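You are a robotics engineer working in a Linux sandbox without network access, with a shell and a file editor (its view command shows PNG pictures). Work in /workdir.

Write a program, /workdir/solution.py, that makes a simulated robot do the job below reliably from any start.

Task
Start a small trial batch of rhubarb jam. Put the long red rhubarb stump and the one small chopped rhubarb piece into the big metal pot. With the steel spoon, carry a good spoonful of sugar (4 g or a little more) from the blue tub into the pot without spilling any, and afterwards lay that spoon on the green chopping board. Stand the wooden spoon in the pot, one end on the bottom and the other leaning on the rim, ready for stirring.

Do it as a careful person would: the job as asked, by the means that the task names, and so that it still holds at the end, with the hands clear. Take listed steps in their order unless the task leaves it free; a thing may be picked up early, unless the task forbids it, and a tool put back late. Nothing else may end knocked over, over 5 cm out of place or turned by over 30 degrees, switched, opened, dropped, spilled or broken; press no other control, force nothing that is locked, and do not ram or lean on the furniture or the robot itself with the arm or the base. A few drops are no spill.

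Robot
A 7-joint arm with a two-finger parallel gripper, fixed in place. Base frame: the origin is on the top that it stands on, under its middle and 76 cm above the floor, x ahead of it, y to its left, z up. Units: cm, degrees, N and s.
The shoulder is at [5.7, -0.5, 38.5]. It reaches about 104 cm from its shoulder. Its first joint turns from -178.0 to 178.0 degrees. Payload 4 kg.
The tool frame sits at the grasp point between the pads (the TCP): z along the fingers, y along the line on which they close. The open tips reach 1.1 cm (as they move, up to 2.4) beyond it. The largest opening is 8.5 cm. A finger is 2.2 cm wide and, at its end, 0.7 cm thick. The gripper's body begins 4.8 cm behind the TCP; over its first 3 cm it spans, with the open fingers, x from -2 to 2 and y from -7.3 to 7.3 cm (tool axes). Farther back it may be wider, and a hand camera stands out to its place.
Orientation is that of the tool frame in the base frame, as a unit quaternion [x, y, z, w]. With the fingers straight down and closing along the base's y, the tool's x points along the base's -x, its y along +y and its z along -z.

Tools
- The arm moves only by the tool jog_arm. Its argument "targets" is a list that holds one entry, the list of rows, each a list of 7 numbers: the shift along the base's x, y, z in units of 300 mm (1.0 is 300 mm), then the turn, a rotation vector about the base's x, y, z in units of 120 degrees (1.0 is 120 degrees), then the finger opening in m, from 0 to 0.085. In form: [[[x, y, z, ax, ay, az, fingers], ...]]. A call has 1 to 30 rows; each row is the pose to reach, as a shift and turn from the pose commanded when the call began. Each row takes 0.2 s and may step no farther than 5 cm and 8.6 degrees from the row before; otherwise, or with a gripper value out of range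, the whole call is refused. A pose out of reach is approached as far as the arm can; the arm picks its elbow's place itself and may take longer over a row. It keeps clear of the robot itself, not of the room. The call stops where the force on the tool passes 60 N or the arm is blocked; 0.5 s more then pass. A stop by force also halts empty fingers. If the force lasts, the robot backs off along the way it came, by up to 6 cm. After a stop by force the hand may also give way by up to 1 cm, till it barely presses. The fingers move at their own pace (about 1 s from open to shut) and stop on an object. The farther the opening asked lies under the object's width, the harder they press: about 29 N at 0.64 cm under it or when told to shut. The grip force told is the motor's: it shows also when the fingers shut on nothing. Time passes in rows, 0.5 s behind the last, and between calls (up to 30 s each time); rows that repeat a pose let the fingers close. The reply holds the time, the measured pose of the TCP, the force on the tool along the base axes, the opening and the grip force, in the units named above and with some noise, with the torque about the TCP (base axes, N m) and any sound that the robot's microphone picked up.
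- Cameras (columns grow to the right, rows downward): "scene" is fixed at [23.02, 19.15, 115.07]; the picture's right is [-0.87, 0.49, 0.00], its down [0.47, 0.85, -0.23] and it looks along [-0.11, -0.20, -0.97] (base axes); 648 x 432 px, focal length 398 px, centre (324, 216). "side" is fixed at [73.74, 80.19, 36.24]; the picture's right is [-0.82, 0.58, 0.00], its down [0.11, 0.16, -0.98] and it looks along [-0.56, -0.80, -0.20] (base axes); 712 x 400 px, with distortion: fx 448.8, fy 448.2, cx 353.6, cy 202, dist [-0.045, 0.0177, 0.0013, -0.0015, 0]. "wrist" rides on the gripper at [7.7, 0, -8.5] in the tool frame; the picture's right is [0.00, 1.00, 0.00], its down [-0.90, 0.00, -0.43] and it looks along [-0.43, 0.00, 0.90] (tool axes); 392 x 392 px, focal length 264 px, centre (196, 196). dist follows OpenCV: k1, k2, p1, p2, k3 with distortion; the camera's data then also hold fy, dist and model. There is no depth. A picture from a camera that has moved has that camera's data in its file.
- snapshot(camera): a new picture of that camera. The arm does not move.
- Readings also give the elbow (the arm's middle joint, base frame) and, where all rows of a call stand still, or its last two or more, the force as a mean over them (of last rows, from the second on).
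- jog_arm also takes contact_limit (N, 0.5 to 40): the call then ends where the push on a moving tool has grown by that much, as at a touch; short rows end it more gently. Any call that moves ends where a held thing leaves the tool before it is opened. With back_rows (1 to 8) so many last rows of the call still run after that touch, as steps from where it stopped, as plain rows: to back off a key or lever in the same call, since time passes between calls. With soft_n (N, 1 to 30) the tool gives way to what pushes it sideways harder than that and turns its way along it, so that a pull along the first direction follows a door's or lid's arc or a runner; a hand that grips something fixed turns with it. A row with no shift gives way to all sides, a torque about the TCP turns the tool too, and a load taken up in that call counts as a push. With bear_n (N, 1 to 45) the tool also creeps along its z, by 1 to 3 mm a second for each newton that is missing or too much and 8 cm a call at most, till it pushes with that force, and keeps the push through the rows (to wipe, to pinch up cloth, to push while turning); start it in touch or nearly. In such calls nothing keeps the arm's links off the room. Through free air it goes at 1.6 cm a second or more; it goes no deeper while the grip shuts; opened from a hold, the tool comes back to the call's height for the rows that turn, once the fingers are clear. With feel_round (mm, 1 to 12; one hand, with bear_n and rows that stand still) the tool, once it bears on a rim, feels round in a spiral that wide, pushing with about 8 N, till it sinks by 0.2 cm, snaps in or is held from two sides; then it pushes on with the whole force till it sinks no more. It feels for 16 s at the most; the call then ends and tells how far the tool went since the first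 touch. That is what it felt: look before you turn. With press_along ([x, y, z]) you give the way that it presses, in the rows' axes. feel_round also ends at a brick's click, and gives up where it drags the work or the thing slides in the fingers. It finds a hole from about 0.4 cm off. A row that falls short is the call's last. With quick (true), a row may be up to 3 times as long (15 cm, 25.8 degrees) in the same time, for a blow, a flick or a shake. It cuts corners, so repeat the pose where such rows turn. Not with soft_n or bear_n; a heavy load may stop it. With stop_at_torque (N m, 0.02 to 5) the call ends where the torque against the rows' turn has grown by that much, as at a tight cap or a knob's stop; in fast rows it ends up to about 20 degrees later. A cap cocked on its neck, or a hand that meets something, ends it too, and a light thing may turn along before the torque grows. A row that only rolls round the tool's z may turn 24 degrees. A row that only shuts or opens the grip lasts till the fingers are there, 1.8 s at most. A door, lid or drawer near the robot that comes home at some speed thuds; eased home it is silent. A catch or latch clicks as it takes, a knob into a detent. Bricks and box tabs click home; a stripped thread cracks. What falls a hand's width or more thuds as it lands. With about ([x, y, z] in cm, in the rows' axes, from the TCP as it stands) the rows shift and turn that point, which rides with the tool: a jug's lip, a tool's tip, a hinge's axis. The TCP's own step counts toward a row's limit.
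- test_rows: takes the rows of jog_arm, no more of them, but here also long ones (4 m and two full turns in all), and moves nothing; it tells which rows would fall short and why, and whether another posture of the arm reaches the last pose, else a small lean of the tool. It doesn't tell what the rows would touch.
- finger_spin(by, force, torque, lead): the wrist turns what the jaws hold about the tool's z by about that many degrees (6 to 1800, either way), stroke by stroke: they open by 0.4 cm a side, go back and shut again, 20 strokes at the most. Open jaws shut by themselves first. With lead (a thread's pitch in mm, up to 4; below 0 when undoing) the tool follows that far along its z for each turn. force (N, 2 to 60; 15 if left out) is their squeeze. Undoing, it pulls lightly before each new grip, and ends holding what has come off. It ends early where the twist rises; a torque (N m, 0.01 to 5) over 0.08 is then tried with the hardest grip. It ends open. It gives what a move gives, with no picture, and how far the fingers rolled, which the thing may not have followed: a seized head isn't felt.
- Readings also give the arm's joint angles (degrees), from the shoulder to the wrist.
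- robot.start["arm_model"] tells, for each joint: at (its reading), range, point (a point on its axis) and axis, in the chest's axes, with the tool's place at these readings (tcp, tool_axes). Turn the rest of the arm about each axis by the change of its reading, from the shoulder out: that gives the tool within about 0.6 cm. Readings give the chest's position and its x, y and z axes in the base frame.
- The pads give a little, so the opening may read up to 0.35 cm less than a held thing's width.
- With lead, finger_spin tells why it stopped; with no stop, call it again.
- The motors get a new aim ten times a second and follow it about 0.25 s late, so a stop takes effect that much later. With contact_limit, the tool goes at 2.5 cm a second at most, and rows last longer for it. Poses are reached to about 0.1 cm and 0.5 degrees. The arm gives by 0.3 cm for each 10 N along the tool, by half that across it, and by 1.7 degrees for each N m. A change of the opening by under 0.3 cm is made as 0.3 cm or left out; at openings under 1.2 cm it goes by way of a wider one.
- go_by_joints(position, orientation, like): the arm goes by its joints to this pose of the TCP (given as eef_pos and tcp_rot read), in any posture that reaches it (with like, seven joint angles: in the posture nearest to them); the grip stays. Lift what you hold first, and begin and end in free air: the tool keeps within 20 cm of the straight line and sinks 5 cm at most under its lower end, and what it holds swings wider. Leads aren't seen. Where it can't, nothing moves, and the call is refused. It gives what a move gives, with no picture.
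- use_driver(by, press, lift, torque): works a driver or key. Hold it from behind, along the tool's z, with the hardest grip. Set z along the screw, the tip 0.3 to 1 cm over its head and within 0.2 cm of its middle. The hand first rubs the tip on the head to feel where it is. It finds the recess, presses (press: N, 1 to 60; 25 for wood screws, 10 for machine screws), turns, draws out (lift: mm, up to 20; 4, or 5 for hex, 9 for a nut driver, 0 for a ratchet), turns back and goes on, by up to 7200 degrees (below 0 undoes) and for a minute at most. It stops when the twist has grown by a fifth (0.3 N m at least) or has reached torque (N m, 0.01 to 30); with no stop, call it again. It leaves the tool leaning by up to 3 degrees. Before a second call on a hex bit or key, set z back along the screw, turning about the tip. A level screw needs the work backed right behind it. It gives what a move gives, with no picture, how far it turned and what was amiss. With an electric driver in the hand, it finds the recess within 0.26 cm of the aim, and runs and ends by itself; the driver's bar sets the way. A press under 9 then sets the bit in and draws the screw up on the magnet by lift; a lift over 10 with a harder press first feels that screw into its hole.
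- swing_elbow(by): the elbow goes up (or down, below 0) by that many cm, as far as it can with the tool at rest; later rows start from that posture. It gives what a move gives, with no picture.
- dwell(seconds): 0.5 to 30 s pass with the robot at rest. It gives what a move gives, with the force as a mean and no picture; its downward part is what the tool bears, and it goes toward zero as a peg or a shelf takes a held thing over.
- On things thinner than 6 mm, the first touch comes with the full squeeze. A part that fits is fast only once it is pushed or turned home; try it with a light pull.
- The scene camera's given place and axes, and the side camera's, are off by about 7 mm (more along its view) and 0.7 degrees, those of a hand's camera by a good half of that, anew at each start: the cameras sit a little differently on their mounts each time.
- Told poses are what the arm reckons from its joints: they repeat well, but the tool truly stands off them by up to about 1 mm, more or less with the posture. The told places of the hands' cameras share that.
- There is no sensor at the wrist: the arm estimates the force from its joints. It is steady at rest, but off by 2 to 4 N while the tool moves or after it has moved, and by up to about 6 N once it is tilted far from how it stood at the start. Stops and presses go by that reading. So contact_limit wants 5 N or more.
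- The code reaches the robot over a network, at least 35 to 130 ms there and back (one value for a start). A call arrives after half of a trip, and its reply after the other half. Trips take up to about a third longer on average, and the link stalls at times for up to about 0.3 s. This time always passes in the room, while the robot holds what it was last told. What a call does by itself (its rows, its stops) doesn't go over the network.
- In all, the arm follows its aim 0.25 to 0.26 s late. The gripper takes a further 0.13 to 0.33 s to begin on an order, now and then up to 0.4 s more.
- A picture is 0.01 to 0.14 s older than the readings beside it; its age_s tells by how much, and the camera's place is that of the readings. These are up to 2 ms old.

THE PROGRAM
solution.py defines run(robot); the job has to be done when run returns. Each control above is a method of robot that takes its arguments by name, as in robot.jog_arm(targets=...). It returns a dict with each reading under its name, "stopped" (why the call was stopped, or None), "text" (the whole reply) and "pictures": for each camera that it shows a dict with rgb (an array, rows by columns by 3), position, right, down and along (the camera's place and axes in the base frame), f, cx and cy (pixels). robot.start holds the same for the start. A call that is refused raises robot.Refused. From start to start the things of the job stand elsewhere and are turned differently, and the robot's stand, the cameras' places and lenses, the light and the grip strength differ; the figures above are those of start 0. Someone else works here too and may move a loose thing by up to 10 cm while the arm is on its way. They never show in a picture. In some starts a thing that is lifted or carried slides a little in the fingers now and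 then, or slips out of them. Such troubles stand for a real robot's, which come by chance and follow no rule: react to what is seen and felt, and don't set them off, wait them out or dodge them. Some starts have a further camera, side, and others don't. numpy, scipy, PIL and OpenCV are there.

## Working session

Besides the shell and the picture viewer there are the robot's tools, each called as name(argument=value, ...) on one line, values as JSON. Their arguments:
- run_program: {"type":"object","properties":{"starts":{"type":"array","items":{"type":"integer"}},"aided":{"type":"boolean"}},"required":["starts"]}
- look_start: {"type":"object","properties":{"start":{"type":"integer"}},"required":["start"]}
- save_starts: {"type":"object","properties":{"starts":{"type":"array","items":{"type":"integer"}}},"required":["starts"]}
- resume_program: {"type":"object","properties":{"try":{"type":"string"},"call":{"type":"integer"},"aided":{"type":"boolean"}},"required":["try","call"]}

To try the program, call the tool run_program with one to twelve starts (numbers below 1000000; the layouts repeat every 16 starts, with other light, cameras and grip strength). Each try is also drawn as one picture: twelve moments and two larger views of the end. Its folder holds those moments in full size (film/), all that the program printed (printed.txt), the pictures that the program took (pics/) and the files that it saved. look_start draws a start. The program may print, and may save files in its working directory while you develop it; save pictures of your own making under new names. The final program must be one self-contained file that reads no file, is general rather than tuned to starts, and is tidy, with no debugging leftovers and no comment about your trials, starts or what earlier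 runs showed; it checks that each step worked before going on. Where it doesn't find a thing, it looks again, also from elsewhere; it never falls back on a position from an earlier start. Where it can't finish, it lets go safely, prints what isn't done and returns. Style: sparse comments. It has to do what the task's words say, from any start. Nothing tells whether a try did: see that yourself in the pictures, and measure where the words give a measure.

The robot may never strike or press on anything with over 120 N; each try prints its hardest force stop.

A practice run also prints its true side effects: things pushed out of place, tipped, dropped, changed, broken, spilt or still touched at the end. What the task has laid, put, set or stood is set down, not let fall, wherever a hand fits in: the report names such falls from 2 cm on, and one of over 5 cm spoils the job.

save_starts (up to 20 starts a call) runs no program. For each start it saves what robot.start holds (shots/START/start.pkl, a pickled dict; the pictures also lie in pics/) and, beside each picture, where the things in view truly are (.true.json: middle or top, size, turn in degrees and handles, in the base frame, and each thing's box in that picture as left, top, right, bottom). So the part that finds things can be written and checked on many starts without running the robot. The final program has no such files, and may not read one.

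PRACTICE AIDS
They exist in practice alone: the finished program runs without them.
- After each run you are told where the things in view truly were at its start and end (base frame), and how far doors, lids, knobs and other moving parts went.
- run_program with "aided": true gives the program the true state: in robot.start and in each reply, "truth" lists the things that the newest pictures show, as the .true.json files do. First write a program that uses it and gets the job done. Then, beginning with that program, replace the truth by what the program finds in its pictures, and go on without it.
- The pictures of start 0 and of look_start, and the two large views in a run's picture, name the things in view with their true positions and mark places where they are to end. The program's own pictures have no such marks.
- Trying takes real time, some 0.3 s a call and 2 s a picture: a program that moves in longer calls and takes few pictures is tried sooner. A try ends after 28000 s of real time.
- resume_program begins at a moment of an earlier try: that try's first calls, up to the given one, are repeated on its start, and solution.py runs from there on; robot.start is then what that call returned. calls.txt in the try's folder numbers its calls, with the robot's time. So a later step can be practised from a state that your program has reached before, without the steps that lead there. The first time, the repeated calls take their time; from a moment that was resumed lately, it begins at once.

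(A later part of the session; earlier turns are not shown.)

```bash
cd /workdir && ls && wc -l src/*.py && cat dev/build.sh && cat src/e_cook.py
```

```text
dev
pics
runs
shots
solution.py
src
src_v1
src_v2
src_v3
start0
  148 src/a_geom.py
  343 src/b_plan.py
  140 src/c_view.py
  327 src/d_eyes.py
  585 src/e_cook.py
 1543 total
cd /workdir; cat src/[a-e]_*.py > solution.py


def grip(s, lean, flipped=False, clearance=0.0):
    """The hand in a lying thing's frame, its fingertips at s and that far above the support."""
    z = clearance + 1.1 * abs(np.sin(np.radians(lean)))
    return hand_at(s, 0, z, 180 * flipped, lean) @ shift(0, 0, -FINGER_REACH)


def way_down(hand):
    back = hand @ shift(0, 0, -14)
    return [raised(back, hand[2, 3] + TRAVEL_Z + 0.5 - back[2, 3]), hand @ shift(0, 0, -5), hand]


def head_of(hold):
    """The wooden spoon as a load, without the end of the handle that is to touch the rim."""
    balls = balls_of(WOOD, np.linalg.inv(hold))
    return balls[len(balls) // 3:]


def apart(A, B):
    return norm(A[:3, 3] - B[:3, 3]), abs(wrap(yaw_of(A) - yaw_of(B)))


def smooth(path, rows):
    marks = np.cumsum([0, *rows])
    return np.column_stack([np.interp(np.arange(marks[-1] + 1), marks, c) for c in np.transpose(path)])


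def eased(A, B):
    """Poses from A to B that start and stop gently."""
    fine = between(A, B, 0.05, 0.15)[0]
    share = (1 - np.cos(np.linspace(0, np.pi, len(fine) // 20 + 4)[1:])) / 2
    return fine[np.round(share * (len(fine) - 1)).astype(int)]


class Worker:
    """Looking, travelling, taking up and setting down."""

    def __init__(self, robot):
        self.room = Room()
        self.things = self.room.things
        self.arm = Arm(robot, self.room)
        self.planner = Planner(self.arm.kin, self.room)
        self.eyes = Eyes(robot, self.arm, self.room)
        self.origin, self.set_in_place = None, set()

    def rank(self, options, gap=None, load=None, **how):
        load = self.arm.load if load is None else load
        return self.planner.rank(options, gap or self.arm.gap, self.arm.q, load, **how)

    def go(self, options, limit=np.inf, **how):
        """Travel to the first pose of the best workable option; gives its poses and its note."""
        barred, floor = [], TRAVEL_Z if self.room.clutter else SURVEY_Z
        for cost, keys, note, q in self.rank(options, **how):
            if cost > limit or len(barred) > 7:
                break
            if any(abs(q - other).max() < 30 for other in barred):
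                continue
            route = self.arm.held and self.planner.short_route(self.arm.q, q, self.arm.gap, self.arm.load)
            if not route:
                self.rise()
                route = self.planner.route(self.arm.q, q, self.arm.gap, self.arm.load, floor)
            if route:
                self.arm.travel(route)
                return keys, note
            barred.append(q)
        raise NoWay("no clear way for the arm")

    def rise(self, height=TRAVEL_Z + 1):
        """Take the hand, and what it holds, up clear of everything."""
        here = self.arm.pose
        lift = height - self.planner.hand_clearance(here, self.arm.gap, self.arm.load, None)[1]
        if lift < 0.5:
            return
        ways = [(0, 0, 0)] + [(*(far * heading(a)), far / 5) for far in (4, 9) for a in range(0, 360, 45)]
        options = []
        for (x, y, cost), first in itertools.product(ways, (min(2.5, lift), min(7, lift))):
            options.append((cost, [raised(here, first), shift(x, y, first) @ here, shift(x, y, lift) @ here], None))
        ranked = self.rank(options, stay=True)
        self.arm.jog(ranked[0][1] if ranked else [raised(here, lift)], step=2)

    def view_from(self, point, height, baseline=0.0):
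        """Take pictures of a point from that height: one, or three beside each other for depth."""
        options = []
        for yaw, tilt, extra in itertools.product(range(0, 360, 20), (0, 10, 20), (0, 6)):
            T = hand_at(0, 0, height + extra, yaw, tilt + 17)
            eye = (T @ self.eyes.mount)[:3, 3]
            T[:2, 3] = point[:2] - eye[:2] - (eye[2] - point[2]) * np.tan(np.radians(tilt)) * heading(yaw)
            keys = [T @ shift(0, -baseline, 0), T, T @ shift(0.9 * baseline, 0, 0.43 * baseline)]
            options.append((abs(tilt - 10) / 12 + extra / 4, keys, None))
        keys, _ = self.go(options)
        views = [self.eyes.shoot()]
        for key in keys[1:] if baseline else []:
            self.arm.jog([key])
            views.append(self.eyes.shoot())
        return views

    def tour(self, centre, radius, bearings, height=SURVEY_Z + 8, baseline=0.0):
        """Views of places on a circle, leaving out those that the arm can't get to."""
        for bearing in bearings:
            with contextlib.suppress(NoWay):
                yield self.view_from(np.append(centre + radius * heading(bearing), 0), height, baseline)

    def survey(self):
        here = self.arm.pose
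        out = here[:2, 3] - BASE_AXIS
        if here[2, 3] < SURVEY_Z and not self.room.clutter:
            top = shift(*out * min(0, 46 / norm(out) - 1), SURVEY_Z + 4 - here[2, 3]) @ here
            lean = Rot.from_rotvec([out[1], -out[0], 0] / norm(out) * 12, degrees=True)
            top[:3, :3] = lean.as_matrix() @ top[:3, :3]
            self.arm.jog([raised(here, (top[2, 3] - here[2, 3]) / 2), top], step=4)
        groups = [*self.tour(BASE_AXIS, 62, (-30, 15, 55, 90), baseline=5),
                  *self.tour(BASE_AXIS, 38, (80, 30, -25), baseline=5)]
        if not groups:
            raise Setback("the table could not be looked over")
        views = sum(groups, [])
        self.eyes.calibrate(views)
        for name in (POT, TUB, BOARD, WOOD, STEEL):
            if not self.eyes.find(name, views):
                self.search(name)
        self.eyes.map_table(groups)

    def spot(self, name, views, near=None, reach=85):
        """Find a thing in the views; a doubtful match has to be borne out from close by."""
        if self.eyes.find(name, views, near, reach):
            return True
        place, value = self.eyes.hunch
        if value > 0.28 and self.room.clutter:
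            with contextlib.suppress(NoWay):
                return self.eyes.find(name, views + self.view_from(place[:3, 3], 28, 5), place, 5)
        return False

    def search(self, name):
        """Look for a thing around where it was last (rhubarb at first on the board), then all over the table."""
        self.room.lose(name)
        last = self.room.lost.get(name, self.things.get(BOARD))
        self.rise()
        if last is not None and self.room.clutter:
            for radius, bearings, height in ((0, [0], 30), (0, [0], 45), (20, range(0, 360, 60), 36)):
                for views in self.tour(last[:2, 3], radius, bearings, height):
                    if self.spot(name, views, last, 25 + radius):
                        return
        for radius, bearings in ((45, (80, 30, -20, -70)), (65, (-30, 15, 60)), (40, (105, 140, 175, -110))):
            for views in self.tour(BASE_AXIS, radius, bearings):
                if self.spot(name, views):
                    return
        raise Setback(f"the {name} is nowhere to be seen")

    def need(self, *names):
        for name in names:
            if name not in self.things:
                self.search(name)

    def recheck(self, name):
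        """Look at a thing from here; gives how it stands off from what was thought, or None if that is much."""
        before, views = self.things[name], [self.eyes.shoot()]
        if not self.eyes.find(name, views, before, 13):
            if self.arm.grams:
                raise Setback(f"the {name} is not in sight")
            self.search(name)
            return None
        after = self.things[name]
        far, turn = apart(before, after)
        if far > 1.2 or turn > (50 if name == PIECE else 8):
            return None
        return after @ np.linalg.inv(before)

    def approach(self, name, options, **how):
        """Go to where the best option begins and make sure that the thing is still where it was."""
        self.need(name)
        for _ in range(5):
            keys, note = self.go(list(options(self.things[name])), **how)
            correction = self.recheck(name)
            if correction is not None:
                return correction @ keys, note
        raise Setback(f"the {name} does not stay put")

    def take(self, name, grips, limit=np.inf):
        opening, least, most = GRASPS[name]
        self.arm.fingers(OPEN)
        keys, _ = self.approach(name, lambda T: [(cost, way_down(T @ g), None) for cost, g in grips],
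                                gap=opening, ignore=name, limit=limit)
        self.arm.jog([keys[1]], gap=max(opening, 5.5))
        correction = self.recheck(name)
        if correction is None:
            raise Setback(f"the {name} has been moved")
        _, above, hand = correction @ keys
        self.arm.jog([above], gap=opening)
        if self.arm.jog([hand], step=0.5, touch=7):
            short = norm(self.arm.pose[:3, 3] - hand[:3, 3])
            self.arm.jog([raised(self.arm.pose, 0.3)])
            if short > 0.7:
                self.room.lose(name)
                raise Setback(f"the fingers met something on the way to the {name}")
        self.arm.fingers(0)
        if not least < self.arm.gap < most:
            self.arm.fingers(opening)
            self.room.lose(name)
            raise Setback(f"the fingers missed the {name}")
        self.origin = self.things.pop(name)
        self.set_in_place.discard(name)
        self.room.left_spots[name].append(self.origin[:2, 3])
        askew = wrap(4 * (yaw_of(self.origin) - yaw_of(self.arm.pose @ spin(2, 90)))) / 4
        in_hand = np.linalg.inv(self.arm.pose) @ self.origin @ spin(2, -askew)
        in_hand[1, 3] = 0
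        self.arm.held, self.arm.in_hand, self.arm.as_taken = name, in_hand, in_hand
        self.rise(CARRY_Z + 0.5)

    def drag_free(self, name, grips):
        """Press on a thing that is hemmed in, and draw it to where one of the grips has room."""
        presses = [(lean / 30 - ahead, spin(2, yaw) @ grip(ahead, lean * (1 - 2 * flipped), flipped, 1.2))
                   for yaw, lean, flipped, ahead in box(range(0, 360, 30), (20, 35, 45), (0, 1), (0.9, 0.5))]

        def moves(T):
            for way, far in itertools.product(range(0, 360, 20), (3, 5, 7, 10)):
                move = np.append(far * heading(way), 0)
                balls = np.vstack([balls_of(name, shift(share * move) @ T) for share in (0.3, 0.65, 1)])
                under = self.eyes.support(name, balls[:, :2])
                level = (under <= T[2, 3] + 0.1) & ((under > 0) | (self.eyes.bareness(balls[:, :2]) > -1))
                keys = np.array([way_down(shift(move) @ T @ g) for _, g in grips])
                room = self.planner.hand_clearance(keys, GRASPS[name][0], None, name)[0].min(1).max()
                if room > 1.2 and level.all() and (self.room.to_all(balls[:, :3], name) > 0.8).all():
                    yield far / 4 + 2 * max(0, 2.5 - room), shift(move)

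        def options(T):
            best = sorted(moves(T), key=lambda m: m[0])[:6]
            for (cost, move), (more, g), s in itertools.product(best, presses, [0] if name == PIECE else (0, -2, 2)):
                press = T @ shift(s, 0, 0) @ g
                yield cost + more + abs(s) / 2, [*way_down(press), move @ press], None

        (_, above, press, end), _ = self.approach(name, options, gap=0.1, ignore=name)
        self.arm.fingers(0)
        self.arm.jog([above])
        self.arm.jog([press @ shift(0, 0, -1.5), raised(press, -0.8)], step=0.4, touch=6)
        here, move = self.arm.pose, end[:3, 3] - press[:3, 3]
        self.arm.send([shift(share * move) @ here for share in np.linspace(-0.3, 1, 26).clip(0)],
                      bear_n=8, press_along=[0, 0, -1])
        self.things[name] = shift(move) @ self.things[name]
        self.arm.jog([raised(self.arm.pose, 2.5)])
        self.rise()

    def hand_for(self, pose):
        return pose @ np.linalg.inv(self.arm.in_hand)

    def reuse(self, name, place):
        """A cost for putting a thing back on a spot where it fell or was taken up."""
        return sum(3 * max(0, 6.5 - norm(place[:2, 3] - spot)) for spot in self.room.left_spots[name])

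    def set_down(self, keys):
        """Bring the held thing along the poses to rest at the last, and let go."""
        name = self.arm.held
        self.arm.jog(keys[:-1])
        if self.arm.jog(keys[-1:], step=0.5, turn=1.5, touch=6):
            if norm(self.arm.pose[:3, 3] - keys[-1][:3, 3]) > 2.2:
                self.arm.jog(keys[-2::-1])
                raise Setback(f"the {name} met something on its way down")
        self.things[name] = self.arm.pose @ self.arm.in_hand
        self.set_in_place.add(name)
        self.arm.held, self.arm.grams = None, 0
        self.arm.fingers(self.arm.released)

    def lay(self, places):
        """Lay the held thing at the best of (cost, pose)."""
        keys, _ = self.go([(cost, [self.hand_for(raised(T, 0.05)) @ shift(0, 0, -back) for back in (10, 4, 0)], None)
                           for cost, T in places], gap=self.arm.released)
        self.set_down(keys)
        self.arm.jog(keys[-2::-1])
        self.rise()

    def handy_places(self, name, around, wanted):
        """Bare places, with their costs, from which a spoon can be taken in the wanted grip."""
        places = self.eyes.bare_places(name, around)
        options = [(apart(T, around)[0] / 15, way_down(T @ wanted), k) for k, T in enumerate(places)]
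        ranked = self.planner.rank(options, GRASPS[name][0], self.arm.q, ignore=name)
        return [(cost, places[k]) for k, cost in {k: cost for cost, _, k, _ in ranked[::-1]}.items()]

    def spoon_grip(self, name, s, lean, flipped):
        stands = abs(self.things[name][2, 0]) > 0.3
        return grip(s, lean, flipped, -0.7 if stands else 0.15 if name == STEEL else 0.05)

    def take_to_lay(self, name, places):
        """Take a spoon in a grip that can lay it at one of the places."""
        grips, spots = [], (-1, 1, -3, -5.5) if name == STEEL else (-1, 2, 5, -4, -8)
        for lean, flipped in itertools.product((-45, -30, -15, 0, 15, 30, 45), (0, 1)):
            hold = grip(-1, lean, flipped, 0.15)
            ranked = self.rank([(cost, way_down(T @ hold), None) for cost, T in places], GRASPS[name][0],
                               balls_of(name, np.linalg.inv(hold)), ignore=name)
            grips += [(r[0] + abs(s) / 2, self.spoon_grip(name, s, lean, flipped)) for r in ranked[:1] for s in spots]
        try:
            self.take(name, grips)
        except NoWay:
            if self.planner.whim < 2 or not grips:
                raise
            self.drag_free(name, grips)
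            self.take(name, grips)

    def confirm(self, name, test, where):
        self.arm.fingers(OPEN)
        if not self.eyes.find(name, [self.eyes.shoot()], self.things[name], 8):
            self.search(name)
        if not test(name):
            raise Setback(f"the {name} is not {where}")

    def let_go(self):
        """Put back whatever is still held."""
        if self.arm.held:
            places = [self.origin, *self.eyes.bare_places(self.arm.held, self.origin)]
            self.lay([(apart(T, self.origin) @ np.array([0.2, 0.02]), T) for T in places])

    def attempt(self, step, *arguments):
        """Try a step several times; when a trouble comes back, choose other ways and look over the table anew."""
        troubles, repeats = [], 0
        for _ in range(12):
            try:
                self.planner.whim = min(repeats, 3)
                self.rise()
                afresh = repeats == 3 and not self.arm.grams
                if afresh:
                    self.let_go()
                if not self.arm.held:
                    self.arm.fingers(OPEN)
                if afresh:
                    self.survey()
                step(*arguments)
                return True
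            except Setback as trouble:
                print(f"setback: {trouble}")
                repeats = troubles.count(str(trouble)) + isinstance(trouble, NoWay)
                troubles.append(str(trouble))
        return False


class Cook(Worker):
    def __init__(self, robot):
        super().__init__(robot)
        self.sugar_level, self.sugar_spot, self.poured = None, np.zeros(2), 0

    def take_rhubarb(self, name):
        grips = [(abs(lean) / 8 + abs(skew) / 6, spin(2, side + skew) @ grip(0, lean))
                 for side in range(0, 360, 90 if name == PIECE else 180)
                 for lean, skew in itertools.product((0, 10, -10, 20, -20, 30), (0, 15, -15))]
        try:
            self.take(name, grips)
        except NoWay:
            self.drag_free(name, grips)
            self.take(name, grips)

    def add_rhubarb(self, name):
        if self.arm.held != name:
            self.need(POT, *(RHUBARB if name == STUMP else [name]))
            if self.room.in_pot(name) and name in self.set_in_place:
                return
            try:
                self.take_rhubarb(name)
            except NoWay:
                if not self.room.in_pot(name) or self.planner.whim < 3:
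                    raise
                return print(f"the {name} fell into the pot and can't be reached to be set down properly")

        def options(pot):
            outward = pot[:2, 3] - BASE_AXIS
            spare = pot[:2, 3] + 6.5 * outward / norm(outward)
            x, y, yaw = box(np.arange(-6, 6.1, 1.5), np.arange(-6, 6.1, 1.5), np.arange(0, 360, 20)).T
            for place in poses_of(pot[0, 3] + x, pot[1, 3] + y, POT_FLOOR + 0.05, yaw)[np.hypot(x, y) < 7]:
                crowding, hand = max(0, 11 - norm(place[:2, 3] - spare)) / 2, self.hand_for(place)
                yield crowding + self.reuse(name, place), [raised(hand, dz) for dz in (30, 18, 3, 0)], None

        keys, _ = self.approach(POT, options, gap=self.arm.released)
        self.set_down(keys)
        self.arm.jog(keys[-2::-1])
        self.confirm(name, self.room.in_pot, "in the pot")

    def ready_to_scoop(self):
        """Tells whether the steel spoon is held slantwise from behind and lies true in the fingers."""
        if self.arm.held != STEEL or self.arm.as_taken[0, 0] < 0 or self.arm.as_taken[2, 0] < 0.5:
            return False
        self.eyes.check_hold()
        hand = np.linalg.inv(self.arm.in_hand) @ shift(0, 0, FINGER_REACH)
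        lean, roll = np.degrees(np.arcsin([hand[0, 2], hand[2, 1]]))
        return 24 < lean < 56 and abs(roll) < 9 and -5 < hand[0, 3] < 1.5

    def fetch_spoon(self):
        """Take the steel spoon slantwise from behind, after laying it handier if that can't be done."""
        scooping = [(abs(lean - 40) / 8 + abs(s + 1.3), grip(s, lean, 0, 0.15))
                    for s in (-1.3, -2) for lean in (40, 35, 45)]
        if not self.arm.held:
            with contextlib.suppress(NoWay):
                return self.take(STEEL, scooping, limit=5)
            self.take_to_lay(STEEL, self.handy_places(STEEL, self.things[STEEL], scooping[0][1]))
        self.lay(self.handy_places(STEEL, self.origin, scooping[0][1]))
        self.take(STEEL, scooping)

    def spoon_path(self, origin, bearing, path):
        """Hand poses for the steel spoon's tip at (ahead, height, pitch) from a place."""
        return [self.hand_for(placed(*(origin + u * heading(bearing)), z, bearing, pitch) @ shift(-STEEL_TIP))
                for u, z, pitch in path]

    def dig(self, exit_pitch, high):
        z = self.sugar_level
        steeper = max(0, 5 * (9.5 - z))
        level = (2.5, 19.5 + 1.5 * high, 0)
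        return np.array([level, (2, 18 + high, 22), (1, 17 + high / 2, 45), (-1.2, z + 1.5, 62 + steeper / 2),
                         (-0.3, z - 1.2, 58 + steeper), (2.1, z - 2.1, 50 + steeper),
                         (3.3, z - 1.8, exit_pitch + steeper), (3.3, z + 2.5, exit_pitch),
                         (3.1, 13.7 + high / 4, 30), (2.8, 16 + high, 14), level])

    def settle(self, bearing, stroke):
        """Jiggle the spoon over the tub, so that no loose grain is left to fall on the way."""
        self.arm.send([shift(*stroke * k * heading(bearing + side), 0) @ self.arm.pose
                       for side in (0, 90) for k in (-1, 1, -1, 1, -1, 1, 0)])

    def pour_point(self, vessel):
        middle = self.things[vessel][:2, 3]
        toward = self.things[STUMP][:2, 3] - middle if vessel == POT and self.room.in_pot(STUMP) else np.zeros(2)
        return middle + toward * 2 / max(norm(toward), 2)

    def ways_to_pour(self, vessel, bearing, before):
        for turn in range(-90, 91, 15):
            pouring = self.spoon_path(self.pour_point(vessel), bearing + turn, POURS[vessel])
            yield abs(turn) / 70, before + pouring, bearing + turn

    def scoop(self):
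        def options(tub):
            for bearing, high in itertools.product(range(0, 360, 15), (0, 8)):
                keys = self.spoon_path(tub[:2, 3], bearing, [(0, 25 + high, 0), *self.dig(EXIT_PITCH, high)])
                for cost, whole, _ in list(self.ways_to_pour(POT, bearing, keys))[::3]:
                    yield cost + high / 4, whole, (bearing, high)

        _, (bearing, high) = self.approach(TUB, options, ignore=TUB)
        exit_pitch, tub = EXIT_PITCH, self.things[TUB][:2, 3]
        for _ in range(4):
            ready = self.ready_to_scoop()
            keys = [self.arm.pose, *self.spoon_path(tub, bearing, self.dig(exit_pitch, high))]
            if not ready or not self.rank(list(self.ways_to_pour(POT, bearing, keys)), stay=True, ignore=TUB):
                raise Setback("the steel spoon has slid in the fingers")
            path = smooth(self.dig(exit_pitch, high), (5, 5, 6, 4, 5, 5, 10, 4, 5, 6))
            poses, in_hand = self.spoon_path(tub, bearing, path), self.arm.in_hand
            self.arm.jog(poses[:1])
            self.arm.grams = 0.1
            self.arm.jog(poses[1:], turn=7)
            self.settle(bearing, 0.6 if high else 1.0)
            self.arm.grams = max(0.1, self.eyes.sugar_on_spoon())
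            print(f"about {self.arm.grams:.1f} g of sugar on the spoon")
            if LEAST_SUGAR <= self.poured + self.arm.grams <= MOST_SUGAR:
                break
            if apart(in_hand, self.arm.in_hand)[0] < 0.5:
                exit_pitch += 5 if self.poured + self.arm.grams > MOST_SUGAR else -5

    def carry_over(self, vessel):
        """Carry the spoon level to above a vessel; gives its bearing there."""
        for _ in range(4):
            options = self.ways_to_pour(vessel, yaw_of(self.arm.pose @ self.arm.in_hand), [self.arm.pose])
            ranked = self.rank(list(options), stay=True, ignore=TUB)
            if not ranked:
                raise NoWay("no clear way to pour")
            _, keys, bearing, _ = ranked[0]
            self.arm.jog(eased(self.arm.pose, keys[1]))
            if self.recheck(vessel) is not None:
                return bearing
        raise Setback(f"the {vessel} does not stay put")

    def pour(self, vessel):
        bearing, point = self.carry_over(vessel), self.pour_point(vessel)
        for _ in range(3):
            self.arm.jog(self.spoon_path(point, bearing, smooth(POURS[vessel], (10, 8, 10, 8))))
            if vessel == POT:
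                self.poured, self.sugar_spot = self.poured + self.arm.grams, point - self.things[POT][:2, 3]
            self.arm.grams = 0
            self.arm.send([raised(self.arm.pose, dz) for dz in (1.2, 0, 1.2, 0, 0, 0)])
            self.arm.jog(self.spoon_path(point, bearing, smooth(POURS[vessel][::-1], (5, 5, 4, 5))))
            if self.eyes.sugar_on_spoon() < 2:
                break

    def add_sugar(self):
        self.need(POT, TUB)
        if self.sugar_level is None:
            self.sugar_level = self.eyes.sugar_level(self.view_from(self.things[TUB][:3, 3] + [0, 0, 10], 24, 2.5))
        if not self.arm.grams and self.poured < LEAST_SUGAR:
            for _ in range(3):
                if self.ready_to_scoop():
                    break
                self.fetch_spoon()
            self.scoop()
        if self.arm.grams > 1:
            with contextlib.suppress(NoWay):
                self.pour(POT)
        if self.arm.grams:
            self.pour(TUB)
        if self.poured < LEAST_SUGAR:
            raise Setback("there is not enough sugar in the pot yet")

    def lay_spoon(self):
        def places(board):
            for x, y, yaw in itertools.product((0, -3, 3, -5.5, 5.5), (0, -3, 3), range(0, 360, 15)):
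                place = placed(x, y, BOARD_H + 0.05, yaw)
                margin = (BOARD_HALF - abs(balls_of(STEEL, place)[:, :2]).max(0)).min()
                if margin > 2:
                    yield (7 - margin) / 3 + np.hypot(x, y) / 6 + self.reuse(STEEL, board @ place), board @ place

        def options(board):
            return [(cost, way_down(self.hand_for(T)), None) for cost, T in places(board)]

        self.need(BOARD)
        if self.arm.held != STEEL:
            self.need(STEEL)
            if self.room.on_board(STEEL) and STEEL in self.set_in_place:
                return
            self.take_to_lay(STEEL, list(places(self.things[BOARD])))
        keys, _ = self.approach(BOARD, options, gap=self.arm.released)
        self.set_down(keys)
        self.arm.jog(keys[-2::-1])
        self.confirm(STEEL, self.room.on_board, "on the board")

    def spoon_stands(self):
        """Look at the pot for the wooden spoon; tells whether it stands there head down."""
        self.rise(26)
        self.arm.fingers(OPEN)
        for height in (38, 50):
            pot = self.things[POT]
            views = self.view_from(pot[:3, 3] + [0, 0, 8], height)
            if self.eyes.find(POT, views, pot, 13) and self.eyes.find(WOOD, views, self.things.get(WOOD, pot), 35):
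                return self.things[WOOD][2, 0] < -0.4
        self.room.lose(WOOD)
        return False

    def ways_to_stand(self, pot, hold):
        for bearing, out in itertools.product(range(0, 360, 15), (6.5, 5)):
            foot = out * heading(bearing)
            rest = leaning(pot, foot[None], np.array([bearing]))[0] @ shift(WOOD_TIP)
            keys = [raised(rest, dz) @ spin(1, more) @ shift(-WOOD_TIP) @ hold
                    for dz, more in ((23.5, 10), (3.5, 10), (0.3, 6), (-0.1, 0))]
            level = placed(*pot[:2, 3], 36, bearing) @ shift(-hold[0, 3], 0, 0) @ hold
            cost = (7 - norm(foot - self.sugar_spot)).clip(0) + (6.5 - out) / 3
            yield cost + self.reuse(WOOD, rest @ shift(-WOOD_TIP)), [level, *keys], None

    def take_wooden_spoon(self):
        grips = []
        for s, lean, flipped in itertools.product((-3, 1, -7), (0, 15, -15), (0, 1)):
            hold = self.spoon_grip(WOOD, s, lean, flipped)
            ranked = self.rank(list(self.ways_to_stand(self.things[POT], hold)), 3, head_of(hold), ignore=WOOD)
            grips += [(r[0] + abs(lean) / 15 + abs(s + 3), hold) for r in ranked[:1]]
        self.take(WOOD, grips)

    def fetch_wooden_spoon(self):
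        """Take the wooden spoon so that it can be stood, after laying it handier if that can't be done."""
        self.need(WOOD)
        with contextlib.suppress(NoWay):
            return self.take_wooden_spoon()
        self.take_to_lay(WOOD, self.handy_places(WOOD, self.things[WOOD], grip(-3, 15)))
        self.lay(self.handy_places(WOOD, self.origin, grip(-3, 15)))
        self.take_wooden_spoon()

    def stand_spoon(self):
        self.need(POT)
        if self.arm.held != WOOD:
            stands = (WOOD not in self.things or self.room.in_pot(WOOD)) and self.spoon_stands()
            if stands and WOOD in self.set_in_place:
                return
            try:
                self.fetch_wooden_spoon()
            except NoWay:
                if not stands or self.arm.held or self.planner.whim < 3:
                    raise
                return print("the wooden spoon fell into the pot and can't be reached to be set down properly")
        hold = np.linalg.inv(self.arm.in_hand)
        keys, _ = self.approach(POT, lambda pot: self.ways_to_stand(pot, hold), gap=3, load=head_of(hold))
        self.set_down(keys)
        if not self.spoon_stands():
            raise Setback("the wooden spoon is not seen standing in the pot")


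def run(robot):
    cook = Cook(robot)
    steps = [("look over the table", cook.survey),
             ("put the rhubarb stump into the pot", cook.add_rhubarb, STUMP),
             ("put the rhubarb piece into the pot", cook.add_rhubarb, PIECE),
             ("carry a spoonful of sugar into the pot", cook.add_sugar),
             ("lay the steel spoon on the board", cook.lay_spoon),
             ("stand the wooden spoon in the pot", cook.stand_spoon)]
    for k, (title, *step) in enumerate(steps):
        if not cook.attempt(*step):
            cook.attempt(cook.let_go)
            print("not done:", "; ".join(rest[0] for rest in steps[k:]))
            return
        print("done:", title)
```

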